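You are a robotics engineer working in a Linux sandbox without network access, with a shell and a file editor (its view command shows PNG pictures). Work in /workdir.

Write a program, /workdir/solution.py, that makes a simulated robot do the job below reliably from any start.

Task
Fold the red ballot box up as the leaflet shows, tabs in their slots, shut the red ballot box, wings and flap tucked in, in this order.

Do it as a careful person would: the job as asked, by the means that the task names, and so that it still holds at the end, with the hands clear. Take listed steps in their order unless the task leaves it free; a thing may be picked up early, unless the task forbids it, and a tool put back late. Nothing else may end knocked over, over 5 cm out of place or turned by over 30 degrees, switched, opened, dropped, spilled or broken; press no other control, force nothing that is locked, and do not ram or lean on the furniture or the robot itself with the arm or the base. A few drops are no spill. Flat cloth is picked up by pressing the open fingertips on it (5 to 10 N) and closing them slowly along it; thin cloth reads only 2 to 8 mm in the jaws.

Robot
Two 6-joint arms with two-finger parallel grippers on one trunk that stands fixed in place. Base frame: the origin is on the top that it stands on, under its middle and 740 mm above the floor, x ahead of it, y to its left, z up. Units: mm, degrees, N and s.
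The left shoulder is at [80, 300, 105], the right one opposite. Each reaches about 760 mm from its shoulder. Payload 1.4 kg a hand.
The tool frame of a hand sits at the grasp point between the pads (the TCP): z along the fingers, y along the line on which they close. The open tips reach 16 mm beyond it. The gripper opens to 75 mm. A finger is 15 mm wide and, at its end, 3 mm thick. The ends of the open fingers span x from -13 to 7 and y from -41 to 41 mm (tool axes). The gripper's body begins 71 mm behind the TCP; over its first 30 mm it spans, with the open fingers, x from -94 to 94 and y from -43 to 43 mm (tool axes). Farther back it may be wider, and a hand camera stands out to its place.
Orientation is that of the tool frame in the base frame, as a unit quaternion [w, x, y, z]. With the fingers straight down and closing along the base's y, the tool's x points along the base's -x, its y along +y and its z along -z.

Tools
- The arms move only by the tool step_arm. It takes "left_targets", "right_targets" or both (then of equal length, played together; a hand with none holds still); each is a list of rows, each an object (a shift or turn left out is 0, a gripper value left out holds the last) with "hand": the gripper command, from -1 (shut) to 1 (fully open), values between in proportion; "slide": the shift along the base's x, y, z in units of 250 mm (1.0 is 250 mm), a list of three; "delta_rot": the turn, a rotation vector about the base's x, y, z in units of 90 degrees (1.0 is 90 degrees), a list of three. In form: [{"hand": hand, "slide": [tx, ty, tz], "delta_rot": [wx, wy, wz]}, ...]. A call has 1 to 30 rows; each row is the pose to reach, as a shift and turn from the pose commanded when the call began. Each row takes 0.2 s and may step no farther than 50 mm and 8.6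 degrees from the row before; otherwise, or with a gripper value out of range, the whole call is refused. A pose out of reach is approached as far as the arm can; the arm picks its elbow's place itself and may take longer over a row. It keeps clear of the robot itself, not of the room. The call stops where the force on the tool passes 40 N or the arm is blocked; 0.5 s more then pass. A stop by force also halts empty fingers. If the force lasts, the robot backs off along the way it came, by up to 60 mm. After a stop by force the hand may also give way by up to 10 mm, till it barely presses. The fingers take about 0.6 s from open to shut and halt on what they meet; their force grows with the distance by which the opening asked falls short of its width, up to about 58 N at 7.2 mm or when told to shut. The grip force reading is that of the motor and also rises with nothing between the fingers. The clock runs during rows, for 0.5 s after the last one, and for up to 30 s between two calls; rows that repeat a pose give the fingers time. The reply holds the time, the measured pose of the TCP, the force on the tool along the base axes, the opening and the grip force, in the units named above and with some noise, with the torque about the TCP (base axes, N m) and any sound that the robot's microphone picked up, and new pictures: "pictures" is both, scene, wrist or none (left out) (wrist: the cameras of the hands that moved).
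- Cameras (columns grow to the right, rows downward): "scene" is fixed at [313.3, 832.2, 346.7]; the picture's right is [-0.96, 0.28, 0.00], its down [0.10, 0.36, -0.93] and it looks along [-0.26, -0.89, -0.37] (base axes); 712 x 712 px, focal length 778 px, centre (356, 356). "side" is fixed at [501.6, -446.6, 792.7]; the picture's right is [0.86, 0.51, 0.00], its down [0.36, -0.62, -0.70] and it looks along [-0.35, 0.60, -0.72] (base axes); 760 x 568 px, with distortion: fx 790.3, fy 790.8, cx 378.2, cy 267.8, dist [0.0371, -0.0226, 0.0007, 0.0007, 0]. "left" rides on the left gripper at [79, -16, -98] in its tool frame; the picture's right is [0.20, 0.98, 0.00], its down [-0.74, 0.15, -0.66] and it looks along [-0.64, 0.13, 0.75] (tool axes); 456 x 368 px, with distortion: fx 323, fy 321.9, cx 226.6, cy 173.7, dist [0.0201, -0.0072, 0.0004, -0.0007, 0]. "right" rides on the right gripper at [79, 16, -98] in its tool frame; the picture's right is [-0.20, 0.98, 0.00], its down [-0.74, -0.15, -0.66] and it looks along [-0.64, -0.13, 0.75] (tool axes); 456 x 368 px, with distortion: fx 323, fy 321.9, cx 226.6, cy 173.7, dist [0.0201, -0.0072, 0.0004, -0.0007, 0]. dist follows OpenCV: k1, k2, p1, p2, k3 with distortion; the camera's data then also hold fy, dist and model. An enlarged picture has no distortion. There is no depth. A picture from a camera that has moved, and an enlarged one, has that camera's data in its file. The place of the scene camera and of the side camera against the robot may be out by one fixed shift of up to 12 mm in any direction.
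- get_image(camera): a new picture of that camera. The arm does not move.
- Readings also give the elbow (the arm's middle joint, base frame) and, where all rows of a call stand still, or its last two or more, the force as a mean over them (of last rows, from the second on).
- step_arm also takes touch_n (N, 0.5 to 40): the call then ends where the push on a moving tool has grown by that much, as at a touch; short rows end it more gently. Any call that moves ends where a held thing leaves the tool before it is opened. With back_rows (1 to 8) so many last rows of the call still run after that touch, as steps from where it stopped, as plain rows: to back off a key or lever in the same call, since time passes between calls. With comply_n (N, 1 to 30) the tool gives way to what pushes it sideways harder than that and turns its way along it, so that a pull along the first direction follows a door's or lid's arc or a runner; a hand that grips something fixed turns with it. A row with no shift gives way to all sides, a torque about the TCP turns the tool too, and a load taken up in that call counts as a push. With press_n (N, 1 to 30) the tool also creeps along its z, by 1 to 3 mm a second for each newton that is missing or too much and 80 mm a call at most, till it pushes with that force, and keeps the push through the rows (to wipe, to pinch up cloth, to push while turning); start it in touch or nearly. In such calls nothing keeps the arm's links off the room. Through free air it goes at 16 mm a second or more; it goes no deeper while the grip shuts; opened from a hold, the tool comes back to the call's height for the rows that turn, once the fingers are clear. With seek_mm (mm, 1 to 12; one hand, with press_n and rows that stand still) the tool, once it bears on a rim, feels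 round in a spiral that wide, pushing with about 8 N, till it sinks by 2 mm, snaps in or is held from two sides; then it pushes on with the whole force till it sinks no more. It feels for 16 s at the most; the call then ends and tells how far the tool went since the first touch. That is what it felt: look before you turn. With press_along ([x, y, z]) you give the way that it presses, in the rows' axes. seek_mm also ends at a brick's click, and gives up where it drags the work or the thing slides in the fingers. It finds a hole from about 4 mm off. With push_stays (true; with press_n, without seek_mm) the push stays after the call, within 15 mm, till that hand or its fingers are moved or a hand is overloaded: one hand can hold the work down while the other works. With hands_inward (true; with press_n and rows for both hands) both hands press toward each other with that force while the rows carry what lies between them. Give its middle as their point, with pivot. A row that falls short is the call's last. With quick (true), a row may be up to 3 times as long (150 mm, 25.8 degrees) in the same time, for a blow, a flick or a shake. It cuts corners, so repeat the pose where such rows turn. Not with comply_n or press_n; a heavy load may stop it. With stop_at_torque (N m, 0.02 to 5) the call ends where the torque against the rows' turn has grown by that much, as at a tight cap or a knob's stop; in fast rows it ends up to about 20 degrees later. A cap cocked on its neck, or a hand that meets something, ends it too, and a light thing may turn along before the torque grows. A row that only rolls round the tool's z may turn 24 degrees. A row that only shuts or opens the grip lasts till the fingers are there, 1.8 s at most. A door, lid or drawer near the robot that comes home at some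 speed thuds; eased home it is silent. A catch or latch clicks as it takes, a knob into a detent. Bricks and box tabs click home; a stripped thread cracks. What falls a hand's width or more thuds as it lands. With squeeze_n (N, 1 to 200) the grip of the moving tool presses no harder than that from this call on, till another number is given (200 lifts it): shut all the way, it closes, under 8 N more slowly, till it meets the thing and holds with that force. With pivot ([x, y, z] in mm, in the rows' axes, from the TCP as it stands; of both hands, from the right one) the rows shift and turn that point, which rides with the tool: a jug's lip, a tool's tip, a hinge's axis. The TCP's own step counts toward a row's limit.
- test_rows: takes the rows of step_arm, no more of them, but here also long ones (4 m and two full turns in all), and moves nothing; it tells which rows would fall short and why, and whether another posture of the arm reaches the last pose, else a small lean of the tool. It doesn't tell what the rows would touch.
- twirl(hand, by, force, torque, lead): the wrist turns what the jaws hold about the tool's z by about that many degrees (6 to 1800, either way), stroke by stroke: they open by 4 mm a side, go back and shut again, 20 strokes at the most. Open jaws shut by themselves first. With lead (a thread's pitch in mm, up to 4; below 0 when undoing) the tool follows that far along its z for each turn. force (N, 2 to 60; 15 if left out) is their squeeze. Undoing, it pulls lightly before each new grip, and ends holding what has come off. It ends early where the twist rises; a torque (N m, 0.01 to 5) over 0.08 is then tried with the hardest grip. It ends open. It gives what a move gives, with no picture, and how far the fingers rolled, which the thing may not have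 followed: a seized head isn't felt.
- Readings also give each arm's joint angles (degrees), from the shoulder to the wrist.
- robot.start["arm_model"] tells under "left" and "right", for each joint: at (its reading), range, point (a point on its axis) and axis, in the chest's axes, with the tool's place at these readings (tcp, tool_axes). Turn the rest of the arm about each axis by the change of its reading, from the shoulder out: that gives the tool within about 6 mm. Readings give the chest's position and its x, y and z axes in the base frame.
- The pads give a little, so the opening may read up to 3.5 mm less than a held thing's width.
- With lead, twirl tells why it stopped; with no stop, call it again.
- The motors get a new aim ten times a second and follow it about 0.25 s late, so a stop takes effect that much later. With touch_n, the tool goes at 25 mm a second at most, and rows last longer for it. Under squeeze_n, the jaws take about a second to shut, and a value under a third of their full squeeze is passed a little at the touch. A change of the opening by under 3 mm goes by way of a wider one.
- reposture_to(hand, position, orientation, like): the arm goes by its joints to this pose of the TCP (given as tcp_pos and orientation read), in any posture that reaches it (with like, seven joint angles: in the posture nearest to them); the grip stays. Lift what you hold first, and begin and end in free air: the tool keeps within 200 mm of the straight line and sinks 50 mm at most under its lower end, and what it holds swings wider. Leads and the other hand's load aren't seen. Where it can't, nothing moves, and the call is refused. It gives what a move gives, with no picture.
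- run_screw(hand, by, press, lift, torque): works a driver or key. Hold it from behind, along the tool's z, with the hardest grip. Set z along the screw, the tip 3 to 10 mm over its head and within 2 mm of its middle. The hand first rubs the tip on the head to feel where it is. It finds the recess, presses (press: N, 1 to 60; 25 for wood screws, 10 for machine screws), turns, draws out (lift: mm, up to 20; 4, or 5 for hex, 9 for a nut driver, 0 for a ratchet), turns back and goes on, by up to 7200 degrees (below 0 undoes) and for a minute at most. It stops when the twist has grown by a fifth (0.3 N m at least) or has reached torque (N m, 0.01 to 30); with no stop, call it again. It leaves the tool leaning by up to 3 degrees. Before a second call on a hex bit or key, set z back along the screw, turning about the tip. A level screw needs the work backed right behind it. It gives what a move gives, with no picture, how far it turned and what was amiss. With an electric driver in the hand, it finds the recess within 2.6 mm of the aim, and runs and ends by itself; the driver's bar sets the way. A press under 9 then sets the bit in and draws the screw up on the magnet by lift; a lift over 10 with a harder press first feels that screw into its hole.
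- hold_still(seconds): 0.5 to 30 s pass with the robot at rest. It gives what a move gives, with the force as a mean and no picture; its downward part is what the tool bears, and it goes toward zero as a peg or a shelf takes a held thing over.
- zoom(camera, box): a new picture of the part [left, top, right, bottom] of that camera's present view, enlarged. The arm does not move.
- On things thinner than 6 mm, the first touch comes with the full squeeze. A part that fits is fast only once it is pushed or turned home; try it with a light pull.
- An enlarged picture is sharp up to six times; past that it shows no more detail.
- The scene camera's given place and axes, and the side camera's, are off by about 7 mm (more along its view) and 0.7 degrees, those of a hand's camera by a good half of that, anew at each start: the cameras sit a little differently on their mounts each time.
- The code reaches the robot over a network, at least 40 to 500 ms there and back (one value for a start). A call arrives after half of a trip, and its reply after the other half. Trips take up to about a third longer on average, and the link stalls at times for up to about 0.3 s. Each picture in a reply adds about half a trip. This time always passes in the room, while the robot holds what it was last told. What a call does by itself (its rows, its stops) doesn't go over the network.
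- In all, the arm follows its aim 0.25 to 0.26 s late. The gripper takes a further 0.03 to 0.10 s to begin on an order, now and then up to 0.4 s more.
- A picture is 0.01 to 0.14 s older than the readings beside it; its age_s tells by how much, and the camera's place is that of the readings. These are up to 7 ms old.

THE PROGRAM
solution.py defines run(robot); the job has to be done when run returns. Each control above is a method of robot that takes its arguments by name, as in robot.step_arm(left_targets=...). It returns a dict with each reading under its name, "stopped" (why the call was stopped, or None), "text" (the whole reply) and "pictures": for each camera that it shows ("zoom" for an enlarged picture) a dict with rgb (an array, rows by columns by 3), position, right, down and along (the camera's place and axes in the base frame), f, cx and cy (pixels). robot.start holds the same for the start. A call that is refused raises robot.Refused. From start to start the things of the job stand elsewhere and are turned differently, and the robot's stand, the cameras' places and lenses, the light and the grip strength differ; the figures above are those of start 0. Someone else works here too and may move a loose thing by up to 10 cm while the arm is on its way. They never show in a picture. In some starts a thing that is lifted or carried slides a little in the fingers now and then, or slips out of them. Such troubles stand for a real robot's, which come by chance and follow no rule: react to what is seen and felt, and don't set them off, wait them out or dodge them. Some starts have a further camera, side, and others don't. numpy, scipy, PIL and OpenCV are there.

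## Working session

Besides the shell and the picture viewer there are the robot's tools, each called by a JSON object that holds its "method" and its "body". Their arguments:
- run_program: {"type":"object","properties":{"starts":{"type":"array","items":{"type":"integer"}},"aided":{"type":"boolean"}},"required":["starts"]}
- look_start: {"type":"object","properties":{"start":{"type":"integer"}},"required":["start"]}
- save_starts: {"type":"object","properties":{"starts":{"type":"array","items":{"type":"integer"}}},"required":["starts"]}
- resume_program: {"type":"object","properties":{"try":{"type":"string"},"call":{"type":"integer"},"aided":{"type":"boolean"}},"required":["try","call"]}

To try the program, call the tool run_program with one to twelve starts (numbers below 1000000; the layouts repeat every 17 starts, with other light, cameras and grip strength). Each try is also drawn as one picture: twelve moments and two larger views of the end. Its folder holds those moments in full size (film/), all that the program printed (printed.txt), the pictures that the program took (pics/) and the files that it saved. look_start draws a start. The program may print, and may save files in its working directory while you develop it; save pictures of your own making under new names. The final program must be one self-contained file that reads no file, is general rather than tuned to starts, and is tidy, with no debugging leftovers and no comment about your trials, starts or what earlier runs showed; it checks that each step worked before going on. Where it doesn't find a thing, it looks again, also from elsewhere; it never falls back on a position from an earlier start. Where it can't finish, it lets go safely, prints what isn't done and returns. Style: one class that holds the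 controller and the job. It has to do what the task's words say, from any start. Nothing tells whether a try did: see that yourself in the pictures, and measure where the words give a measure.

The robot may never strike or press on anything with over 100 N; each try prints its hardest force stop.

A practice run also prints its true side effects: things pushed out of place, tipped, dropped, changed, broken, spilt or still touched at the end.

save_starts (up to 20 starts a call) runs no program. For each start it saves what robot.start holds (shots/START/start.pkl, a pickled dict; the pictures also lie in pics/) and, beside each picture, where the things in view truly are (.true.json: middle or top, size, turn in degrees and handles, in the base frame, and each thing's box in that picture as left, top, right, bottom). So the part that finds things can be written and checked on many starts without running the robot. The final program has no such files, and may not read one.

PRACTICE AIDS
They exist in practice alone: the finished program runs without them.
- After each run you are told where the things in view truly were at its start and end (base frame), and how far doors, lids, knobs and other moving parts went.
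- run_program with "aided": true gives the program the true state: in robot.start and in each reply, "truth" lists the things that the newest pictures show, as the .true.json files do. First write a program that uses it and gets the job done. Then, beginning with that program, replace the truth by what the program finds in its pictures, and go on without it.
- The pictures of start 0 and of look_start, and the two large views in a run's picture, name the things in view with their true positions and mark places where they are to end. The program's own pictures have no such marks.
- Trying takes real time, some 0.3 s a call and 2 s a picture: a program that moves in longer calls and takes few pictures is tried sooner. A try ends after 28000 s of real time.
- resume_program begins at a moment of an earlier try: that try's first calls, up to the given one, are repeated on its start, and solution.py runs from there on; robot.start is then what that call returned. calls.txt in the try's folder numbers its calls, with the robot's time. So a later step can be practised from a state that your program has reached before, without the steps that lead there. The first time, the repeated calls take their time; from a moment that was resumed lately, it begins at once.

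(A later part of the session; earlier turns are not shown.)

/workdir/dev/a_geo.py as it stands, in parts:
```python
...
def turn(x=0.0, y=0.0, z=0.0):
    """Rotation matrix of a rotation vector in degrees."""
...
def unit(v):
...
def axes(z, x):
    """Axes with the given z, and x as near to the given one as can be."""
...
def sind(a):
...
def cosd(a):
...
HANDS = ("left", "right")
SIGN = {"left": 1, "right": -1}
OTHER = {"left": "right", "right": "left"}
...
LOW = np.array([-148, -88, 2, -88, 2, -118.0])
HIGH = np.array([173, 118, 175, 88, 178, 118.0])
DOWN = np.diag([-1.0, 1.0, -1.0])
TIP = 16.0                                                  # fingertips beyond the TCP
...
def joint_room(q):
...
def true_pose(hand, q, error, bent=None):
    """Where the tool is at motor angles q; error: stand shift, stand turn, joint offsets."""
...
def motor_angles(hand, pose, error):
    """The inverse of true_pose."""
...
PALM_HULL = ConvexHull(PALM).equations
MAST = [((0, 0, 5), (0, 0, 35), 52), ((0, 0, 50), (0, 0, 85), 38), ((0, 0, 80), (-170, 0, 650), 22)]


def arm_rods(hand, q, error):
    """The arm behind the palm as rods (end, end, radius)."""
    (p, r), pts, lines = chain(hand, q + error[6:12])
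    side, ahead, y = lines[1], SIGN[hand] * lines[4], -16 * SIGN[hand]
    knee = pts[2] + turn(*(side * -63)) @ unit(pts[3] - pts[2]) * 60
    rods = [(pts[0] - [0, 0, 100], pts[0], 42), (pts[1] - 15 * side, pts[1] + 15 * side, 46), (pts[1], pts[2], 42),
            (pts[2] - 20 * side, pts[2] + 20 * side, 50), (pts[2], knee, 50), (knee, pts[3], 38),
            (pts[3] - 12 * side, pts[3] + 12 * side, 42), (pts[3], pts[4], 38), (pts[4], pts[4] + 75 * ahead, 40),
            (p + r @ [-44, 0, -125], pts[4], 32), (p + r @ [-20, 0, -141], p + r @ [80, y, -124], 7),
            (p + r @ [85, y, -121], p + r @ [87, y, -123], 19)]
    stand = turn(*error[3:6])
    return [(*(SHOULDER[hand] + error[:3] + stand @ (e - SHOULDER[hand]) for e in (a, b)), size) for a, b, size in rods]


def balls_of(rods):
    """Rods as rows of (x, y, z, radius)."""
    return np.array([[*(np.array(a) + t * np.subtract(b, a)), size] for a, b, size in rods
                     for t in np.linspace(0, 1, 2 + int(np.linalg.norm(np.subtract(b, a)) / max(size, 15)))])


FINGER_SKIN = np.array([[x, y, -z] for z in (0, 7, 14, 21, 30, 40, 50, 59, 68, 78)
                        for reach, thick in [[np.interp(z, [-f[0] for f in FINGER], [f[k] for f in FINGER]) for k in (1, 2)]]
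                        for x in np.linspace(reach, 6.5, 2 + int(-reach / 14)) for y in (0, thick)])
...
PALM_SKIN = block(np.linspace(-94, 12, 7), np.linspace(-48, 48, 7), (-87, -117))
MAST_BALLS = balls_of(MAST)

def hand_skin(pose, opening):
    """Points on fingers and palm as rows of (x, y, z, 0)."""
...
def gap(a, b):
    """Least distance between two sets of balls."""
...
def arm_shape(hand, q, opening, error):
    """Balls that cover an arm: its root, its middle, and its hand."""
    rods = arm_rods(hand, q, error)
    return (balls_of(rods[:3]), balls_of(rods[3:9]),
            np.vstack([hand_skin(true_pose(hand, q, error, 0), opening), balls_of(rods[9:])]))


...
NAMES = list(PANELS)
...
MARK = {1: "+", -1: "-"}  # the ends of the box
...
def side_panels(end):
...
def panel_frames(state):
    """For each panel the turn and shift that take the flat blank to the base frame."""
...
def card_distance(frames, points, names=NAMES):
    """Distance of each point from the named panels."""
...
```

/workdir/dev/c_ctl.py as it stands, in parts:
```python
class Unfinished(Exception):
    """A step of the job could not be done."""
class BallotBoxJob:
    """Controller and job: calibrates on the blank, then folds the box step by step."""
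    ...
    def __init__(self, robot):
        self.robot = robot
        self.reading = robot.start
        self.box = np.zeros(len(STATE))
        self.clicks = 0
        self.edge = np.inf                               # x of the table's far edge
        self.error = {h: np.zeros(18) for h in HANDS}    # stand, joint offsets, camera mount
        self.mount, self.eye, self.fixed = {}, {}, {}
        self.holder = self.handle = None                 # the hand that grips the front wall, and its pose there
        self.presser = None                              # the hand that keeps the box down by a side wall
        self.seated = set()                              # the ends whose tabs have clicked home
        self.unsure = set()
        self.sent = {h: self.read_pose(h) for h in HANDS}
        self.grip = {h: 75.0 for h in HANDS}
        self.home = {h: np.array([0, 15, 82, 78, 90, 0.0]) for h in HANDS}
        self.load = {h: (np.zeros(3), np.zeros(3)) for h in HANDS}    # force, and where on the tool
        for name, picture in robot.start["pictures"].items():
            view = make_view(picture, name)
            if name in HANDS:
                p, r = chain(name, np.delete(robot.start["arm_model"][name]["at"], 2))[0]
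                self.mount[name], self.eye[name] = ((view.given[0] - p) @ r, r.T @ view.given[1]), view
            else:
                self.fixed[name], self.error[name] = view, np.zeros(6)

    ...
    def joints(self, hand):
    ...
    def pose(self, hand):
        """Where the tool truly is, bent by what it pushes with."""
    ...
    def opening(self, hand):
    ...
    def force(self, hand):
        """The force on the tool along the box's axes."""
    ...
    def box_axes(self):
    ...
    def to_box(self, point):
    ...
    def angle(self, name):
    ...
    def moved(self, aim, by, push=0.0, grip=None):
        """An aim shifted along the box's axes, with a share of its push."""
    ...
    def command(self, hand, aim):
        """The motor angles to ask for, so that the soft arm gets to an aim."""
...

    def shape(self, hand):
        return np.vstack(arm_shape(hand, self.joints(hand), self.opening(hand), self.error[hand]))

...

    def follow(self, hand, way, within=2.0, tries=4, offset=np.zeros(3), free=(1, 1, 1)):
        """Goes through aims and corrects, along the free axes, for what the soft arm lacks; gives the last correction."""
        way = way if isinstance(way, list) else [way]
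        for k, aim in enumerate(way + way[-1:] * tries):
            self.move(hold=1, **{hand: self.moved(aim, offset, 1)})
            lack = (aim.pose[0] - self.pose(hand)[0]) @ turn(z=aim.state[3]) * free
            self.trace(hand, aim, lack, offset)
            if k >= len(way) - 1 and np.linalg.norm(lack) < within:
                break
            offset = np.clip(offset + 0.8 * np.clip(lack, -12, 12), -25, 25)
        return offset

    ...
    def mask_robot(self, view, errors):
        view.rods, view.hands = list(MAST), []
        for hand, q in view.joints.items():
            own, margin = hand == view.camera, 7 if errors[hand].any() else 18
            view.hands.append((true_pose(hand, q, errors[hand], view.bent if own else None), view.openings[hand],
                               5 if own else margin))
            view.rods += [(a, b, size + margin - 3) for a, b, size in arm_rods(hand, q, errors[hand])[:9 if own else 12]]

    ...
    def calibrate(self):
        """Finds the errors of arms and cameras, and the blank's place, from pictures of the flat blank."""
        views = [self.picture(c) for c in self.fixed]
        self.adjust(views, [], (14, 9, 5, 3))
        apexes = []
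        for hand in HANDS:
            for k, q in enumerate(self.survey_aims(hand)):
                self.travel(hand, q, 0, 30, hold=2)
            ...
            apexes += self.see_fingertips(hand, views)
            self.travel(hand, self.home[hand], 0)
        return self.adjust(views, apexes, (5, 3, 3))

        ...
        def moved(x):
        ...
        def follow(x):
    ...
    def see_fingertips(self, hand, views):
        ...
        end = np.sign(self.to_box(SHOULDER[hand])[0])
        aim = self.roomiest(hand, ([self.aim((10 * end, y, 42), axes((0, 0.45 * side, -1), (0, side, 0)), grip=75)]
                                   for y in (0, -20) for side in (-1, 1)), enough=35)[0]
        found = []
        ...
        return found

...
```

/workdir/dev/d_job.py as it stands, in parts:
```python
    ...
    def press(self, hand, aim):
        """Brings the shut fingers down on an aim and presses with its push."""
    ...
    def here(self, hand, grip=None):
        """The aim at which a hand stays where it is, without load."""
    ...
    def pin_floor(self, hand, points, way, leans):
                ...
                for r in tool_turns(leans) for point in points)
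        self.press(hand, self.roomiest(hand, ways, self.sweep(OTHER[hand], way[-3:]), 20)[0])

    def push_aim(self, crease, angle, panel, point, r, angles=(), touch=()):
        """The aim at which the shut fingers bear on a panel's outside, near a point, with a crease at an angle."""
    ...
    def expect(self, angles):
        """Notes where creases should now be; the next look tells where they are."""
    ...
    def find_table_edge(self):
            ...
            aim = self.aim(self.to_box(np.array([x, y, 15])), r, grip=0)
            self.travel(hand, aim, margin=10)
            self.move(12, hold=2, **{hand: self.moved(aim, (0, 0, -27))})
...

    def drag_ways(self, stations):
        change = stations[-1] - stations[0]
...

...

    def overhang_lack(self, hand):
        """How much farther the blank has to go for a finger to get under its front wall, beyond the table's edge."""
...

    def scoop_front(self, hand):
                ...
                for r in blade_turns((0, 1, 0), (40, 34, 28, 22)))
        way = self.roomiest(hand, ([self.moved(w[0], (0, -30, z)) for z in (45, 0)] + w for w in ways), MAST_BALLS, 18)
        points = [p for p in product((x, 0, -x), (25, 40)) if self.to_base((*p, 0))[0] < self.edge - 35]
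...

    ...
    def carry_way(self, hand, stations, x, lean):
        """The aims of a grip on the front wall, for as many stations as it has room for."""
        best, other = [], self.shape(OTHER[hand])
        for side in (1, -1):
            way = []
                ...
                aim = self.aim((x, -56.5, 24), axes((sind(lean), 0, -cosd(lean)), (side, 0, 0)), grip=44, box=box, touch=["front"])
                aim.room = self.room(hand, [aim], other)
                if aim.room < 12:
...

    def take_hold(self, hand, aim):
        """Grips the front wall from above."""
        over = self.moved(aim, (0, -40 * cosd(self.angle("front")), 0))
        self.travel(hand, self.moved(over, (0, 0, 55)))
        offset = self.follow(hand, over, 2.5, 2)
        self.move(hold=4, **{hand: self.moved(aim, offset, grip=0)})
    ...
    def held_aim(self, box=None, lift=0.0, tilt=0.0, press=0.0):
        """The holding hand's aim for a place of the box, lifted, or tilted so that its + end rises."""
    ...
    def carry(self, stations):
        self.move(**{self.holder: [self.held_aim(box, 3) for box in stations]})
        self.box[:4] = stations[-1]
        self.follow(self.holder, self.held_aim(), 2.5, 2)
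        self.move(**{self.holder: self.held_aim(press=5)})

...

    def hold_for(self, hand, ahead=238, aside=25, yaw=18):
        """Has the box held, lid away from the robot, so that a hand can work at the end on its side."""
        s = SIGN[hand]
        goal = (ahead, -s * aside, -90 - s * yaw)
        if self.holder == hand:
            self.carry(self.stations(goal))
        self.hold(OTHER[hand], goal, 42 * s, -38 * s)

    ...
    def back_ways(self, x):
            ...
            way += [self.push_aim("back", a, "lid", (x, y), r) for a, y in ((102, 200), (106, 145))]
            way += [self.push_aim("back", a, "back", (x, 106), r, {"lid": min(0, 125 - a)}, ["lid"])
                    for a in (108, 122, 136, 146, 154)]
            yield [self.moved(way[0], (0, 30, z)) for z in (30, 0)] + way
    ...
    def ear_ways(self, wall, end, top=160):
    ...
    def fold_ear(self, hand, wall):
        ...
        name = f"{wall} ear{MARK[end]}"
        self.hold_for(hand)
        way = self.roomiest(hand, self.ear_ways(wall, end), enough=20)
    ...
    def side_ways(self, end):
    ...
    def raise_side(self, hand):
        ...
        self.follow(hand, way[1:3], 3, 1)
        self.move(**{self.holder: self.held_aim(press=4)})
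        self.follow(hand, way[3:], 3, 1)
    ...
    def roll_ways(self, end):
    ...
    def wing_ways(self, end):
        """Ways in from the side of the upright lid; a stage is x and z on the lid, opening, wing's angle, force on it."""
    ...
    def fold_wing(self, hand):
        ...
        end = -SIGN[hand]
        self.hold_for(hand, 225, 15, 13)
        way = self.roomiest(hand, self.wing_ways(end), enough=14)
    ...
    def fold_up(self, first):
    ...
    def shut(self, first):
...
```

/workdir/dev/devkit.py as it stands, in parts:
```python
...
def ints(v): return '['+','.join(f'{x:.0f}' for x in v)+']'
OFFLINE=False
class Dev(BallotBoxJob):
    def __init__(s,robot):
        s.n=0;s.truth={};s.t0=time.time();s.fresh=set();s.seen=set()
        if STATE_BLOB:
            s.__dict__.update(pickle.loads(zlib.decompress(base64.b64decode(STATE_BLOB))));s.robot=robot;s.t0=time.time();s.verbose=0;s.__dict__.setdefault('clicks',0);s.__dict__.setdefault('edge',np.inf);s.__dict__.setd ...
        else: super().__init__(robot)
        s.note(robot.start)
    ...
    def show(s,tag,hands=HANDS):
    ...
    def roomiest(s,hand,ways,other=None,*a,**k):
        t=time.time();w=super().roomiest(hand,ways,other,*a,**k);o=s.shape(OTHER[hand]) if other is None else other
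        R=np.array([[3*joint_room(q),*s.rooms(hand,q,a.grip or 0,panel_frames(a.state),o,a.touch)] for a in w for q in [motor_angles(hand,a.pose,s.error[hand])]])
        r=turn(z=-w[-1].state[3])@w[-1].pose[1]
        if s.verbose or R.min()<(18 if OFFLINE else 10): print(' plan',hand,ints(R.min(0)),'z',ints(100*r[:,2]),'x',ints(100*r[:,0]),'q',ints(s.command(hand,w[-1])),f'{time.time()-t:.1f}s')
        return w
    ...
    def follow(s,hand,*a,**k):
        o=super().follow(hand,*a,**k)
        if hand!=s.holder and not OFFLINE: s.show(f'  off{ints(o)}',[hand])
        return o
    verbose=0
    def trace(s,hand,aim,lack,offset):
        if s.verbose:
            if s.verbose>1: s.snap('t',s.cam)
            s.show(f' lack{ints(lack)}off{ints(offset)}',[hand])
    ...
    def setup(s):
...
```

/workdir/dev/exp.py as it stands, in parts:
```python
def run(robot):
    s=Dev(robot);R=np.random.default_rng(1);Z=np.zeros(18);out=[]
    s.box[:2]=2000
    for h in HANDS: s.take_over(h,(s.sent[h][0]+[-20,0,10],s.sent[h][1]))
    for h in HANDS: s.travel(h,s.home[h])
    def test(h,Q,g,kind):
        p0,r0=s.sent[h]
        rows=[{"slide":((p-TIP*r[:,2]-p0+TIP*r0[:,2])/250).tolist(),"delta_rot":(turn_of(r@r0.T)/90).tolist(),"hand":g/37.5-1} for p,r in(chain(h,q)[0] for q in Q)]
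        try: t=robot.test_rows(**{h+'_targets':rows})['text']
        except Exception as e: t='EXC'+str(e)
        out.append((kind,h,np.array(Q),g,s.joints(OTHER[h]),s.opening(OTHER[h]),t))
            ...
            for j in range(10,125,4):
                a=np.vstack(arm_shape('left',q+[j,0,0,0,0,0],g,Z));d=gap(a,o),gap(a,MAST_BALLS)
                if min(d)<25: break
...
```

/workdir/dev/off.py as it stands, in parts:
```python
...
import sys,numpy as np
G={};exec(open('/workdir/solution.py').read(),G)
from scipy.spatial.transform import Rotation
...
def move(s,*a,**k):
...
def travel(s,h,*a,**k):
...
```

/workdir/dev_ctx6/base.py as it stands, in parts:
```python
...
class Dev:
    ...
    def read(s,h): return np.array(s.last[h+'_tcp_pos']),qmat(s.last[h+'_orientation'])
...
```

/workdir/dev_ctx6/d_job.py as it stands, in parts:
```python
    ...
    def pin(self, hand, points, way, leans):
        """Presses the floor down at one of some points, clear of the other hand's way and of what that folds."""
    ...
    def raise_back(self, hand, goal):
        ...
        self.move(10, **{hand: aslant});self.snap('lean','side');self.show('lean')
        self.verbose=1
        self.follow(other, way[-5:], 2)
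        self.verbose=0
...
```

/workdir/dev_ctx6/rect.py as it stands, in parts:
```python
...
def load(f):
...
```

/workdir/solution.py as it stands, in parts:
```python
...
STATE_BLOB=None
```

```bash
cd /workdir; cp dev/exp_full.py dev/exp.py; python3 - <<'E'
import re
def sub(f,a,b,n=1):
    s=open(f).read();assert s.count(a)>=1,(f,a);open(f,'w').write(s.replace(a,b) if n==0 else s.replace(a,b,n))
g='dev/a_geo.py';c='dev/c_ctl.py';d='dev/d_job.py';k='dev/devkit.py'
sub(g,'''MAST = [((0, 0, 5), (0, 0, 35), 52), ((0, 0, 50), (0, 0, 85), 38), ((0, 0, 80), (-170, 0, 650), 22)]
''','''# The mast and the plates under the arms, as rods (end, end, radius).
STAND = ([((0, 0, 5), (0, 0, 35), 52), ((0, 0, 50), (0, 0, 85), 38), ((0, 0, 80), (-170, 0, 650), 22)]
         + [((x, 211 * s, 44), (x, 389 * s, 44), 14) for x in (41, 62, 83) for s in (1, -1)])
''')
sub(g,'''(pts[2] - 20 * side, pts[2] + 20 * side, 50), (pts[2], knee, 50), (knee, pts[3], 38),''','''(pts[2] - 28 * side, pts[2] + 28 * side, 52), (pts[2], knee, 56), (knee, pts[3], 44),''')
sub(g,'MAST_BALLS = balls_of(MAST)','STAND_BALLS = balls_of(STAND)\nNO_ARM = (np.array([[0, 0, 1e4, 0]]),) * 2')
sub(g,'''    """Balls that cover an arm: its root, its middle, and its hand."""
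    rods = arm_rods(hand, q, error)
    return (balls_of(rods[:3]), balls_of(rods[3:9]),
            np.vstack([hand_skin(true_pose(hand, q, error, 0), opening), balls_of(rods[9:])]))''','''    """Balls that cover an arm: its root, its forearm, and its hand with the wrist."""
    rods = arm_rods(hand, q, error)
    return (balls_of(rods[:3]), balls_of(rods[3:6]),
            np.vstack([hand_skin(true_pose(hand, q, error, 0), opening), balls_of(rods[6:])]))''')
sub(g,'''    return np.array([[*(np.array(a) + t * np.subtract(b, a)), size] for a, b, size in rods
                     for t in np.linspace(0, 1, 2 + int(np.linalg.norm(np.subtract(b, a)) / max(size, 15)))])''','''    ends = np.array([[[*a, size], [*b, size]] for a, b, size in rods], float)
    counts = 1 + (np.linalg.norm(ends[:, 1] - ends[:, 0], axis=1) / ends[:, 0, 3].clip(15)).astype(int)
    return np.vstack([a + np.arange(n + 1)[:, None] / n * (b - a) for (a, b), n in zip(ends, counts)])''')
s=open(c).read()
a=s.index('    def shape(self, hand):');b=s.index('    def follow(')
s=s[:a]+'''    def shapes(self, hand, q, opening, asked=None):
        """An arm as it truly stands, and as the robot's own guard takes it to stand."""
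        return (arm_shape(hand, q, opening, self.error[hand]),
                arm_shape(hand, q if asked is None else asked, opening, np.zeros(12)))

    def shape(self, hand):
        return [np.vstack(parts) for parts in self.shapes(hand, self.joints(hand), self.opening(hand))]

    def sweep(self, hand, way):
        """The shape of an arm all along a way."""
        along = [self.shapes(hand, motor_angles(hand, a.pose, self.error[hand]), a.grip or 0) for a in way[::-2]]
        return [np.vstack(sum(parts, ())) for parts in zip(*along)]

    def rooms(self, hand, q, opening, frames, other, touch=None, asked=None):
        """How far an arm keeps from its own root, the stand, the other arm, the table and the card.

        At work the fingers need less room, and none from the panels that they are to touch."""
        shapes = self.shapes(hand, q, opening, asked)
        own = [(gap(tool, root) + 3, gap(np.vstack([middle, tool]), STAND_BALLS) + 3, gap(np.vstack([root, middle, tool]), rest))
               for (root, middle, tool), rest in zip(shapes, other)]
        outer = np.vstack(shapes[0][:0:-1])
        size, slack = outer[:, 3], np.zeros(len(outer))
        if touch is not None:
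            slack[:2 * len(FINGER_SKIN)] = np.tile(np.minimum(2.2 + FINGER_SKIN[:, 2] / 36, 1), 2)
        table = np.where(outer[:, 0] > self.edge, np.hypot(outer[:, 0] - self.edge, outer[:, 2].clip(0)), outer[:, 2])
        card = np.minimum(card_distance(frames, outer[:, :3], [n for n in NAMES if n not in (touch or ())]) + 8 * slack,
                          card_distance(frames, outer[:, :3], touch or ()) + 35 * slack)
        return np.array([*np.min(own, 0), (table + 35 * slack - size).min(), (card - size).min()])

    def room(self, hand, way, other, floor=-np.inf):
        """The least room along a way; the count ends once it is under the floor."""
        least = np.inf
        for aim in way[-1:] + way[:-1]:
            q, asked = motor_angles(hand, aim.pose, self.error[hand]), self.command(hand, aim)
            least = min(least, 3 * joint_room(q), 3 * joint_room(asked) + 6)
            if least > floor:
                least = min(least, *self.rooms(hand, q, aim.grip or 0, panel_frames(aim.state), other, aim.touch, asked))
            if least <= floor:
                break
        return least

    def roomiest(self, hand, ways, other=None, enough=25):
        """The first of some ways that has room enough, or else the one with the most room."""
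        other, best, most = self.shape(OTHER[hand]) if other is None else other, None, 3
        for way in ways:
            room = self.room(hand, way, other, most)
            if room > most:
                best, most = way, room
            if most >= enough:
                break
        if best is None:
            raise Unfinished(f"the {hand} hand has no room to work")
        return best

    def give_way(self, hand, way):
        """Sends an idle hand home if it is near a way of the other one."""
        if gap(self.shape(hand)[0], self.sweep(OTHER[hand], way)[0]) < 70:
            self.travel(hand, HOME)

'''+s[b:]
s=s.replace('''        self.home = {h: np.array([0, 15, 82, 78, 90, 0.0]) for h in HANDS}
''','').replace('self.home[hand]','HOME').replace('list(MAST)','list(STAND)').replace('= MAST,','= STAND,').replace('MAST_BALLS','STAND_BALLS')
open(c,'w').write(s)
sub(g,'DOWN = np.diag','HOME = np.array([0, 15, 82, 78, 90, 0.0])\nDOWN = np.diag')
sub(c,'''        aim = self.roomiest(hand, ([self.aim((10 * end, y, 42), axes((0, 0.45 * side, -1), (0, side, 0)), grip=75)]
                                   for y in (0, -20) for side in (-1, 1)), enough=35)[0]''','''        aim = self.roomiest(hand, ([self.aim((10 * end, y, 42), turn(z=roll) @ axes((0, -lean, -1), (0, -1, 0)), grip=75)]
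                                   for roll in (0, 180, 30, -30, 150, -150, 60, -60, 120, -120, 90, -90)
                                   for lean, y in product((0.45, 0.25), (0, -20))), enough=32)[0]''')
s=open(d).read()
a=s.index('    def drag_ways(');b=s.index('    def overhang_lack')
s=s[:a]+'''    def drag_ways(self, hand, stations):
        """Ways on which the shut fingers slide a hand's end of the flat blank along."""
        end = SIGN[hand] * np.sign(sind(self.box[3]))
        for (x, y), lean, roll in product(((135, 25), (135, -35), (80, -25), (80, -90), (125, 90), (30, -35)), (8, 22),
                                          (90, 270, 45, 135, 225, 315, 0, 180)):
            r, point = turn(y=end * lean) @ turn(z=roll) @ DOWN, np.array([end * x, y, 0])
            places = np.array([box[:3] + turn(z=box[3]) @ point for box in stations])
            along = unit(places[-1] - places[0] + 1e-6)
            if places[:, 0].max() < self.edge - 25:
                yield [self.aim(point + (0, 0, 1 + 6 * abs(r[2, 0])), r, 3.5 * along @ turn(z=box[3]) - (0, 0, 11), 0, box=box,
                                touch=NAMES) for box in stations]

    def drag_blank(self, goal):
        """Presses on both ends of the flat blank and slides it along the table, toward (x, y, yaw)."""
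        change = np.subtract(goal, self.box[[0, 1, 3]])
        stations = self.stations(self.box[[0, 1, 3]] + change / max(1, np.linalg.norm(change[:2]) / 130, abs(change[2]) / 40))
        near = "left" if self.box[1] > 0 else "right"
        ways = {near: self.roomiest(near, self.drag_ways(near, stations), NO_ARM)}
        ways[OTHER[near]] = self.roomiest(OTHER[near], self.drag_ways(OTHER[near], stations), self.sweep(near, ways[near]))
        self.give_way(OTHER[near], ways[near])
        for hand, way in ways.items():
            start = self.moved(way[0], (0, 0, 0))
            start.load = (way[0].load[0] * (0, 0, 1), start.load[1])
            self.press(hand, start)
        self.move(10, hold=2, **ways)
        self.box[:4] = stations[-1]
        self.move(hold=1, **{h: self.here(h) for h in HANDS})
        self.move(**{h: self.moved(self.here(h), (0, 0, 35)) for h in HANDS})

'''+s[b:]
s=s.replace('for w in ways), MAST_BALLS, 18)','for w in ways), NO_ARM, 18)')
s=s.replace('''        self.press(hand, self.roomiest(hand, ways, self.sweep(OTHER[hand], way[-3:]), 20)[0])
''','''        pin = self.roomiest(hand, ways, self.sweep(OTHER[hand], way[-3:]), 20)
        self.give_way(OTHER[hand], pin)
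        self.press(hand, pin[0])
''')
s=s.replace('''        best, other = [], self.shape(OTHER[hand])
''','''        best = []
''').replace('aim.room = self.room(hand, [aim], other)','aim.room = self.room(hand, [aim], NO_ARM)')
s=s.replace('''        over = self.moved(aim, (0, -40 * cosd(self.angle("front")), 0))
''','''        over = self.moved(aim, (0, -40 * cosd(self.angle("front")), 0))
        self.give_way(OTHER[hand], [over])
''').replace('''        self.move(**{self.holder: [self.held_aim(box, 3) for box in stations]})
''','''        way = [self.held_aim(box, 3) for box in stations]
        self.give_way(OTHER[self.holder], way)
        self.move(**{self.holder: way})
''').replace('''            self.travel(hand, aim, margin=10)''','''            self.give_way(OTHER[hand], [aim])
            self.travel(hand, aim, margin=10)''')
open(d,'w').write(s)
sub(k,'OFFLINE=False\n','''OFFLINE=False
import builtins
def print(*a):
    if OFFLINE: builtins.print(*a)
    else:
        with open('log.txt','a') as f: builtins.print(*a,file=f)
''')
sub(k,'panel_frames(a.state),o,a.touch)]','panel_frames(a.state),o,a.touch,s.command(hand,a))]')
open('dev/exp.py','w').write('''def run(robot):
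    s=Dev(robot)
    try:
        if not STATE_BLOB: s.setup()
        if OFFLINE: s.first='right' if cosd(s.box[3])>0 else 'left'
        s.fold_up(s.first);s.shut(s.first);end='DONE'
    except Unfinished as e: end='UNFINISHED '+str(e)
    except Exception: print(traceback.format_exc());end='CRASH'
    print(end);builtins.print(end,'n',s.n,'t',s.reading['t'],'real',round(time.time()-s.t0))
''')
E
cp dev/exp.py dev/exp_full.py
cat > /tmp/lib.py <<'E'
import numpy as np
G={};exec(open('/workdir/solution.py').read(),G);G['OFFLINE']=True;globals().update(G)
class R: start={}
s=G['Dev'](R())
def rep(hand,way,other=None):
    o=NO_ARM if other is None else other
    Q=np.array([motor_angles(hand,a.pose,s.error[hand]) for a in way]);J=np.minimum(Q-LOW,HIGH-Q).min(0)
    Rr=np.array([s.rooms(hand,q,a.grip or 0,panel_frames(a.state),o,a.touch,s.command(hand,a)) for a,q in zip(way,Q)]).min(0)
    return f"room {s.room(hand,way,o):.0f} J{ints(J)} R{ints(Rr.clip(None,99))}"
E
./mk 014_start11 cal; (time python3 dev/off.py 11) 2>&1 | cut -c1-170 & python3 dev/off.py 14 | cut -c1-170 > /tmp/o14; wait; cat /tmp/o14
```

```text
/workdir/runs/014_start11/ck_cal.pkl call 50
STEP the front wall is not raised ['front'] t 112.7 real 0
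STEP the blank does not lie at the table's edge () t 121.7 real 1
STEP the back wall is not raised ['back', 'front'] t 190.20000000000005 real 4
 plan left [93,89,89,15,21,24] z [34,-76,-55] x [-94,-28,-20] q [49,16,134,-18,64,56] 0.4s
STEP the front ear is not folded in ['front ear-'] t 258.20000000000016 real 8
 plan left [30,78,98,46,51,13] z [47,-0,-88] x [88,-0,47] q [34,-0,136,37,62,108] 0.4s
STEP the back ear is not folded in ['back ear-'] t 334.30000000000007 real 11
 plan left [24,113,165,49,28,11] z [50,40,-77] x [87,-21,45] q [33,0,143,-1,68,106] 0.3s
STEP a side wall is not raised ['outer-'] t 360.2000000000001 real 12
STEP the tabs are not in their slots ['outer-', 'top-', 'inner-'] t 384.8000000000002 real 14
STEP the front ear is not folded in ['front ear+'] t 416.0000000000001 real 15
 plan right [30,78,98,46,51,13] z [-47,-0,-88] x [-88,-0,47] q [34,-0,136,37,62,108] 0.4s
STEP the back ear is not folded in ['back ear+'] t 472.8 real 16
 plan right [24,113,165,49,28,11] z [-50,40,-77] x [-87,-21,45] q [33,0,143,-1,68,106] 0.4s
STEP a side wall is not raised ['outer+'] t 499.8 real 18
STEP the tabs are not in their slots ['outer+', 'top+', 'inner+'] t 524.4000000000001 real 19
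STEP a wing is not folded in ['wing+'] t 555.5999999999999 real 21
 plan right [40,148,154,77,86,15] z [-79,0,-62] x [-62,-0,79] q [21,1,129,39,38,103] 0.1s
STEP a wing is not folded in ['wing-'] t 596.9999999999998 real 24
 plan left [39,146,150,75,86,15] z [79,-0,-62] x [62,0,79] q [21,0,130,39,38,103] 0.1s
STEP the flap is not folded ['flap'] t 665.0999999999997 real 28
 plan left [17,69,100,75,129,23] z [62,59,-53] x [-79,46,-41] q [69,-30,123,31,107,-50] 0.1s
STEP the lid is not folded ['lid'] t 708.6999999999995 real 30
 plan left [45,121,89,63,106,15] z [57,41,-71] x [-82,29,-50] q [77,-11,132,18,103,-30] 0.1s
STEP the lid is not shut ['lid', 'flap'] t 724.2999999999994 real 31
DONE
DONE n 361 t 747.5999999999993 real 31

real	0m31.720s
user	0m31.365s
sys	0m0.076s
STEP the front wall is not raised ['front'] t 112.7 real 0
STEP the blank does not lie at the table's edge () t 126.6 real 1
STEP the back wall is not raised ['back', 'front'] t 189.79999999999998 real 3
 plan right [93,89,89,15,21,24] z [-34,-76,-55] x [94,-28,-20] q [49,16,134,-18,64,56] 0.4s
STEP the front ear is not folded in ['front ear+'] t 250.30000000000007 real 5
 plan right [30,78,98,46,51,13] z [-47,-0,-88] x [-88,0,47] q [34,-0,136,37,62,108] 0.4s
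STEP the back ear is not folded in ['back ear+'] t 323.59999999999997 real 7
 plan right [24,113,165,49,28,11] z [-50,40,-77] x [-87,-21,45] q [33,0,143,-1,68,106] 0.3s
STEP a side wall is not raised ['outer+'] t 350.59999999999997 real 9
STEP the tabs are not in their slots ['outer+', 'top+', 'inner+'] t 375.20000000000005 real 10
STEP the front ear is not folded in ['front ear-'] t 406.4 real 11
 plan left [30,78,98,46,51,13] z [47,-0,-88] x [88,-0,47] q [34,-0,136,37,62,108] 0.4s
STEP the back ear is not folded in ['back ear-'] t 471.89999999999986 real 13
 plan left [24,113,165,49,28,11] z [50,40,-77] x [87,-21,45] q [33,0,143,-1,68,106] 0.3s
STEP a side wall is not raised ['outer-'] t 497.7999999999999 real 14
STEP the tabs are not in their slots ['outer-', 'top-', 'inner-'] t 522.4 real 15
STEP a wing is not folded in ['wing-'] t 553.5999999999998 real 16
 plan left [40,148,154,77,86,15] z [79,0,-62] x [62,-0,79] q [21,1,129,39,38,103] 0.1s
STEP a wing is not folded in ['wing+'] t 594.1999999999997 real 19
 plan right [39,146,150,75,86,15] z [-79,-0,-62] x [-62,0,79] q [21,0,130,39,38,103] 0.1s
STEP the flap is not folded ['flap'] t 662.4999999999997 real 22
 plan right [17,69,100,75,129,23] z [-62,59,-53] x [79,46,-41] q [69,-30,123,31,107,-50] 0.1s
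STEP the lid is not folded ['lid'] t 706.0999999999995 real 24
 plan right [45,121,89,63,106,15] z [-57,41,-71] x [82,29,-50] q [77,-11,132,18,103,-30] 0.1s
STEP the lid is not shut ['lid', 'flap'] t 721.6999999999994 real 25
DONE
DONE n 361 t 744.9999999999993 real 25
```

```bash
cd /workdir; cat > /tmp/h1.py <<'E'
exec(open('/tmp/lib.py').read())
s.error={k:0*v for k,v in s.error.items()};s.edge=300
hand='left';S=1;H='right';end=-1
def setbox(ahead,aside,yaw,ang):
    s.box[:]=0;s.box[[0,1,3]]=ahead,-S*aside,-90-S*yaw;s.expect(ang)
for ahead,aside,yaw,x,lean in [(238,25,18,42,38),(238,15,18,42,38),(245,25,18,42,38),(238,25,10,42,38),(238,25,18,42,30),(238,25,18,32,38),(225,15,13,42,38),(238,10,12,42,38),(238,0,18,42,38),(238,25,25,42,38),(238,40,18,42,38)]:
    setbox(ahead,aside,yaw,{'front':90,'back':85})
    w=s.carry_way(H,[s.box[:4].copy()],x,-lean)
    if not w: print(ahead,aside,yaw,x,lean,'none');continue
    a=w[0];s.handle=(s.to_box(a.pose[0]),s.box_axes().T@a.pose[1])
    o=[]
    for k in(dict(press=5),dict(tilt=8*end),dict(lift=3)):
        b=s.held_aim(**k);b.touch=NAMES;b.grip=44 if 'lift' in k else 3;o.append(rep(H,[b]))
    print(ahead,aside,yaw,x,lean,ints(s.command(H,a)),*o,sep=' | ')
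E
python3 /tmp/h1.py
```

```text
Traceback (most recent call last):
  File "/tmp/h1.py", line 14, in <module>
    print(ahead,aside,yaw,x,lean,ints(s.command(H,a)),*o,sep=' | ')
    ~~~~~^^^^^^^^^^^^^^^^^^^^^^^^^^^^^^^^^^^^^^^^^^^^^^^^^^^^^^^^^^
TypeError: print() got an unexpected keyword argument 'sep'
```

```bash
cd /workdir; sed -i 's/^def print(\*a):/def print(*a,**k):/; s/builtins.print(\*a)$/builtins.print(*a,**k)/' dev/devkit.py; ./mk 014_start11 cal; python3 /tmp/h1.py
```

```text
/workdir/runs/014_start11/ck_cal.pkl call 50
238 | 25 | 18 | 42 | 38 | [64,-22,148,15,85,-6] | room 4 J[109,66,27,73,83,112] R[41,4,99,50,19] | room 11 J[110,57,20,79,81,112] R[56,11,99,38,22] | room 21 J[109,65,28,72,83,112] R[58,25,99,53,21]
238 | 15 | 18 | 42 | 38 | [65,-20,146,14,86,-5] | room 9 J[108,68,29,74,84,113] R[49,9,99,50,19] | room 19 J[109,60,21,81,82,113] R[64,19,99,38,22] | room 21 J[108,68,29,73,84,113] R[67,32,99,53,21]
245 | 25 | 18 | 42 | 38 | [62,-21,147,15,84,-8] | room 8 J[111,67,28,73,82,110] R[44,8,99,50,19] | room 17 J[112,58,20,79,80,110] R[59,17,99,38,22] | room 21 J[111,66,28,72,82,110] R[61,29,99,53,21]
238 | 25 | 10 | 42 | 38 | [59,-23,148,18,77,-17] | room 18 J[114,65,27,70,75,101] R[38,18,99,50,18] | room 22 J[118,57,20,76,70,100] R[54,25,99,37,22] | room 21 J[114,65,28,70,75,101] R[55,33,99,53,21]
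238 | 25 | 18 | 42 | 30 | [65,-15,140,24,86,-6] | room 25 J[108,73,35,64,84,112] R[46,25,99,60,29] | room 24 J[109,64,28,70,83,112] R[53,24,99,57,27] | room 34 J[108,72,36,63,84,112] R[61,41,99,63,34]
238 | 25 | 18 | 32 | 38 | [64,-20,146,14,85,-6] | room 11 J[109,68,29,74,83,112] R[50,11,99,50,14] | room 14 J[110,60,21,80,82,112] R[64,21,99,39,14] | room 17 J[109,68,29,73,83,112] R[68,33,99,53,17]
225 | 15 | 13 | 42 | 38 | [65,-22,148,16,83,-9] | room 4 J[108,66,27,72,81,109] R[41,4,99,50,19] | room 12 J[109,57,20,79,78,109] R[56,12,99,38,22] | room 21 J[108,65,28,72,81,109] R[59,25,99,53,21]
238 | 10 | 12 | 42 | 38 | [62,-19,146,15,80,-13] | room 17 J[111,69,29,73,78,105] R[50,17,99,50,19] | room 22 J[113,60,22,80,75,105] R[66,26,99,38,22] | room 21 J[111,68,30,72,78,105] R[68,37,99,53,21]
238 | 0 | 18 | 42 | 38 | [67,-16,144,13,87,-4] | room 19 J[106,72,31,75,85,114] R[62,20,99,50,19] | room 23 J[107,64,23,83,84,114] R[77,31,99,38,23] | room 21 J[106,71,31,74,85,114] R[81,44,99,53,21]
238 | 25 | 25 | 42 | 38 | [68,-21,147,14,92,3] | room 8 J[105,67,28,74,86,115] R[49,8,99,50,19] | room 18 J[104,59,21,81,85,115] R[64,18,99,38,22] | room 22 J[105,67,29,73,86,115] R[67,31,99,53,22]
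238 | 40 | 18 | 42 | 38 | [62,-26,150,17,84,-8] | room -1 J[111,62,25,71,82,110] R[29,-1,99,50,19] | room 3 J[113,52,18,76,80,110] R[44,3,99,37,22] | room 16 J[111,62,26,70,82,110] R[46,16,99,53,21]
```

```bash
cd /workdir; ls runs/05[45]*/ck_cal.pkl; cat > /tmp/h2.py <<'E'
exec(open('/tmp/lib.py').read())
import glob,pickle,sys
E=[pickle.load(open(f,'rb'))['error'] for f in sorted(glob.glob('runs/05[45]*/ck_cal.pkl'))];E=[s.error]+E
if sys.argv[1]=='0':
    for e in E: print(ints(e['left'][:12]),ints(e['right'][:12]))
s.edge=300
def ev(hand,ahead,aside,yaw,x,lean):
    S=SIGN[hand];H=OTHER[hand];end=-S;m=MARK[end]
    def setbox(ang): s.box[:]=0;s.box[[0,1,3]]=ahead,-S*aside,-90-S*yaw;s.expect({'front':90,'back':84,'lid':-4,**ang})
    setbox({})
    w=s.carry_way(H,[s.box[:4].copy()],x*S,-lean*S)
    if not w: return [0]*8
    a=w[0];s.handle=(s.to_box(a.pose[0]),s.box_axes().T@a.pose[1]);o=[]
    W=[s.held_aim(press=5),s.held_aim(tilt=8*end)]
    for b in W: b.touch=NAMES;b.grip=3
    o.append(s.room(H,W,NO_ARM));other=s.sweep(H,W[:1])
    def best(ways,enough):
        try: w=BallotBoxJob.roomiest(s,hand,ways,other,enough)
        except Unfinished: return 0
        q=lambda a:motor_angles(hand,a.pose,s.error[hand])
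        return min(min(3*joint_room(q(a)),3*joint_room(s.command(hand,a))+6,*s.rooms(hand,q(a),a.grip or 0,panel_frames(a.state),other,a.touch,s.command(hand,a))[:3]) for a in w)
    o.append(best(s.ear_ways('front',end),11));o.append(best(s.ear_ways('back',end),10))
    setbox({'front ear'+m:88,'back ear'+m:88});o.append(best(s.side_ways(end),18))
    setbox({'front ear'+m:88,'back ear'+m:88,'outer'+m:42});o.append(best(s.roll_ways(end),18))
    setbox(dict(zip(side_panels(end),(90,83,97,90,90))));o.append(best(s.wing_ways(end),14))
    return o
C=[(238,25,18,42,38),(238,25,18,42,30),(238,10,12,42,32),(238,15,15,42,30),(238,0,12,42,34),(238,10,10,42,28)]
for c in C[int(sys.argv[1])::2]:
    r=[]
    for e in E[:5]:
        s.error=e
        for h in HANDS: r.append(ev(h,*c)[:6])
    print(c,'min',ints(np.min(r,0)),'med',ints(np.median(r,0)),flush=True)
E
python3 /tmp/h2.py 0 & python3 /tmp/h2.py 1; wait
```

```text
runs/054_start0/ck_cal.pkl
runs/054_start12/ck_cal.pkl
runs/055_start14/ck_cal.pkl
runs/055_start3/ck_cal.pkl
runs/055_start9/ck_cal.pkl
(238, 25, 18, 42, 30) min [18,24,20,54,11,30] med [21,41,30,59,22,44]
[-12,1,1,0,-1,0,-0,-1,-0,-3,-0,-2] [6,8,-0,-0,-1,0,1,-0,1,-1,3,-0]
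[5,3,-1,-0,-1,-0,0,-0,0,1,2,3] [3,8,-4,0,-1,0,0,-0,0,1,1,0]
[-5,2,-1,0,-1,-0,0,-0,-0,0,0,2] [4,0,1,0,0,-0,-0,-1,2,2,0,4]
[7,2,-3,-0,-1,0,-0,-1,-1,1,-1,2] [-0,1,5,-0,-1,0,0,-0,1,-3,2,3]
[10,3,-0,-0,-1,0,-1,0,0,1,-2,3] [-6,1,1,-1,-1,-0,-0,-0,-0,-4,-0,2]
[-2,2,-1,-0,-1,-0,0,0,-0,-0,1,3] [2,5,-7,-0,-1,0,0,-0,-1,2,-1,-5]
(238, 25, 18, 42, 38) min [-1,41,20,54,27,30] med [3,48,37,59,41,44]
(238, 15, 15, 42, 30) min [25,23,19,37,9,38] med [27,37,30,43,19,51]
(238, 10, 12, 42, 32) min [23,27,20,22,9,41] med [23,36,27,28,20,49]
(238, 0, 12, 42, 34) min [22,31,26,20,16,42] med [22,39,32,26,26,54]
(238, 10, 10, 42, 28) min [30,15,13,18,4,32] med [30,21,20,24,13,40]
```

```bash
cd /workdir; sed -i 's/^C=.*/C=[(238,10,18,42,34),(238,0,18,42,36),(238,5,18,48,34),(238,15,18,48,32),(238,5,24,46,34),(238,5,14,50,32)]/; s/^if sys.argv\[1\]==.0.:/if 0:/; s/press=5/press=4/' /tmp/h2.py; python3 /tmp/h2.py 0 & python3 /tmp/h2.py 1; wait
```

```text
(238, 0, 18, 42, 36) min [21,37,14,49,27,17] med [22,51,31,55,38,31]
(238, 10, 18, 42, 34) min [18,32,17,50,19,22] med [22,50,32,56,34,36]
(238, 15, 18, 48, 32) min [14,34,18,51,17,25] med [18,50,33,57,34,39]
(238, 5, 18, 48, 34) min [16,38,16,49,25,20] med [22,53,32,56,40,34]
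(238, 5, 24, 46, 34) min [21,37,0,64,28,0] med [26,52,10,74,39,16]
(238, 5, 14, 50, 32) min [21,35,30,30,17,37] med [25,45,36,36,30,49]
```

```bash
cd /workdir; python3 - <<'E'
def sub(f,a,b,n=1):
    s=open(f).read();assert s.count(a)>=1,(f,a);open(f,'w').write(s.replace(a,b) if n==0 else s.replace(a,b,n))
d='dev/d_job.py'
sub(d,'def hold_for(self, hand, ahead=238, aside=25, yaw=18):','def hold_for(self, hand):')
sub(d,'goal = (ahead, -s * aside, -90 - s * yaw)','goal = (238, -5 * s, -90 - 15 * s)')
sub(d,'goal, 42 * s, -38 * s)','goal, 45 * s, -33 * s)')
sub(d,'self.hold_for(hand, 225, 15, 13)','self.hold_for(hand)')
sub(d,'self.held_aim(press=5)','self.held_aim(press=4)')
import pickle
print(pickle.load(open('runs/055_start9/ck_230.pkl','rb'))['truth']['back'])
E
grep -n "front=\|F=\|B=" runs/055_start9/printed.txt | head -20 | cut -c1-160
```

```text
{'name': 'red ballot box back wall', 'centre': [308.0, -49.0, 31.0], 'moves': 'turns', 'axis': [-0.32, -0.95, 0.0], 'pivot': [296.0, -46.0, 2.0], 'now': 67.2, 'shut_open': [90.0, 0.0]}
9:  off[1,13,18]#92 R[47,-25,36]f[2,-4,0]g0 [262,55,2] 60/0 F=134
10:look#100  [262,55,2] 60/0 F=72
15:  off[-2,5,-16]#129 L[55,31,96]f[1,1,2]g0 [207,-105,2] -16/0 F=71 B=102 L=5
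16:  off[-4,-8,-20]#139 L[52,15,28]f[-6,17,15]g0 [207,-105,2] -15/0 F=55 B=145 L=-16 be+=-23 w+=-5 be-=-23
17:look#149  [207,-105,2] -15/0 F=56 B=80 L=-3 be+=-7 be-=-7
20:look#162 R[-4,-56,29]f[2,-2,7]g2 [226,-73,2] -55/0 B=74 L=-3 be+=-7 be-=-7
21:look#169  [226,-73,2] -55/0 F=72 B=74 L=-3 be+=-7 be-=-7
28:look#197 R[40,-57,25]f[0,-0,3]g2 [243,-28,2] -109/0 B=73 L=-3 be+=-7 be-=-7
29:  off[2,8,1]#207 L[-60,-33,21]f[0,3,0]g0 [245,-30,2] -110/0 B=73 L=-3 be+=-7 fe-=162 be-=-7
30:look#213 R[40,-58,25]f[0,0,5]g2 [245,-30,2] -110/0 B=73 L=-3 be+=-7 fe-=87 be-=-7
32:  off[2,-5,-1]#223 L[-60,47,25]f[-0,0,0]g0 [242,-28,2] -109/0 B=67 L=-3 be+=-7 fe-=87 be-=168
33:look#230 R[40,-57,25]f[-0,0,5]g2 [242,-28,2] -109/0 B=67 L=-3 be+=-7 fe-=87 be-=91
38:look#244  [244,-30,2] -107/0 F=72 B=68 L=-3 be+=-7 fe-=87 be-=91
41:look#256 R[41,-57,25]f[-1,-1,2]g2 [243,-29,2] -109/0 B=68 L=-3 be+=-7 fe-=87 be-=91
45:look#270  [245,-32,2] -107/0 F=72 B=69 L=-3 be+=-7 fe-=87 be-=91
48:look#281 R[40,-57,26]f[2,-1,3]g2 [243,-28,2] -109/0 B=69 L=-3 be+=-7 fe-=87 be-=91
52:look#295  [245,-31,2] -107/0 F=72 B=70 L=-3 be+=-7 fe-=87 be-=91
```

```bash
cd /workdir; python3 - <<'E'
def sub(f,a,b,n=1):
    s=open(f).read();assert s.count(a)>=1,(f,a);open(f,'w').write(s.replace(a,b) if n==0 else s.replace(a,b,n))
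d='dev/d_job.py';c='dev/c_ctl.py'
sub(d,'''            way += [self.push_aim("back", a, "back", (x, 106), r, {"lid": min(0, 125 - a)}, ["lid"])
                    for a in (108, 122, 136, 146, 154)]''','''            way += [self.moved(self.push_aim("back", a, "back", (x, 106), r, {"lid": min(0, 125 - a)}, ["lid"]), (0, 0, 0), push)
                    for a, push in ((108, 1), (122, 1), (136, 1.3), (146, 2.5), (154, 3.5))]''')
sub(c,'if k >= len(way) - 1 and np.linalg.norm(lack) < within:','if k >= len(way) - 1 and (np.linalg.norm(lack) < within or np.linalg.norm(self.force(hand)) > 29):')
sub('dev/devkit.py','    verbose=0\n','    verbose=1\n')
sub('dev/devkit.py','s.verbose=0;','')
sub('dev/devkit.py',"if s.verbose or R.min()<(18 if OFFLINE else 10)","if R.min()<18")
sub('dev/devkit.py',"        if s.verbose:\n","        if s.verbose and not OFFLINE:\n")
sub('dev/devkit.py',"        if hand!=s.holder and not OFFLINE: s.show(f'  off{ints(o)}',[hand])\n","")
E
./mk 014_start11 cal; python3 dev/off.py 0 | cut -c1-150 | grep -v STEP & python3 dev/off.py 10 | cut -c1-150 | grep -v STEP > /tmp/o14; wait; cat /tmp/o14; ./mk
```

```text
/workdir/runs/014_start11/ck_cal.pkl call 50
 plan right [93,89,64,15,21,24] z [-34,-76,-55] x [94,-28,-20] q [50,19,136,-10,66,55] 0.4s
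 plan right [86,71,90,22,56,13] z [-47,-0,-88] x [88,-0,-47] q [48,-4,129,39,65,-53] 0.3s
 plan right [31,101,150,41,28,11] z [-50,40,-77] x [-87,-21,45] q [30,-4,147,-1,68,106] 0.3s
 plan left [86,71,90,22,56,13] z [47,0,-88] x [-88,0,-47] q [48,-4,129,39,65,-53] 0.3s
 plan left [31,101,150,41,28,11] z [50,40,-77] x [87,-21,45] q [30,-4,147,-1,68,106] 0.3s
 plan left [48,158,169,70,86,15] z [79,0,-62] x [62,-0,79] q [18,6,123,46,38,95] 0.1s
 plan right [49,156,165,69,86,15] z [-79,-0,-62] x [-62,0,79] q [18,5,124,46,38,95] 0.1s
 plan right [17,69,100,75,129,23] z [-62,59,-53] x [79,46,-41] q [69,-30,123,31,107,-50] 0.1s
 plan right [45,121,89,63,106,15] z [-57,41,-71] x [82,29,-50] q [77,-11,132,18,103,-30] 0.1s
DONE
DONE n 360 t 735.0999999999992 real 29
 plan left [93,89,64,15,21,24] z [34,-76,-55] x [-94,-28,-20] q [50,19,136,-10,66,55] 0.4s
 plan left [86,71,90,22,56,13] z [47,0,-88] x [-88,0,-47] q [48,-4,129,39,65,-53] 0.4s
 plan left [31,101,150,41,28,11] z [50,40,-77] x [87,-21,45] q [30,-4,147,-1,68,106] 0.3s
 plan right [86,71,90,22,56,13] z [-47,0,-88] x [88,-0,-47] q [48,-4,129,39,65,-53] 0.4s
 plan right [31,101,150,41,28,11] z [-50,40,-77] x [-87,-21,45] q [30,-4,147,-1,68,106] 0.3s
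 plan right [48,158,169,70,86,15] z [-79,0,-62] x [-62,-0,79] q [18,6,123,46,38,95] 0.1s
 plan left [49,156,165,69,86,15] z [79,-0,-62] x [62,0,79] q [18,5,124,46,38,95] 0.1s
 plan left [17,69,100,75,129,23] z [62,59,-53] x [-79,46,-41] q [69,-30,123,31,107,-50] 0.1s
 plan left [45,121,89,63,106,15] z [57,41,-71] x [-82,29,-50] q [77,-11,132,18,103,-30] 0.1s
DONE
DONE n 351 t 707.3999999999992 real 26
```

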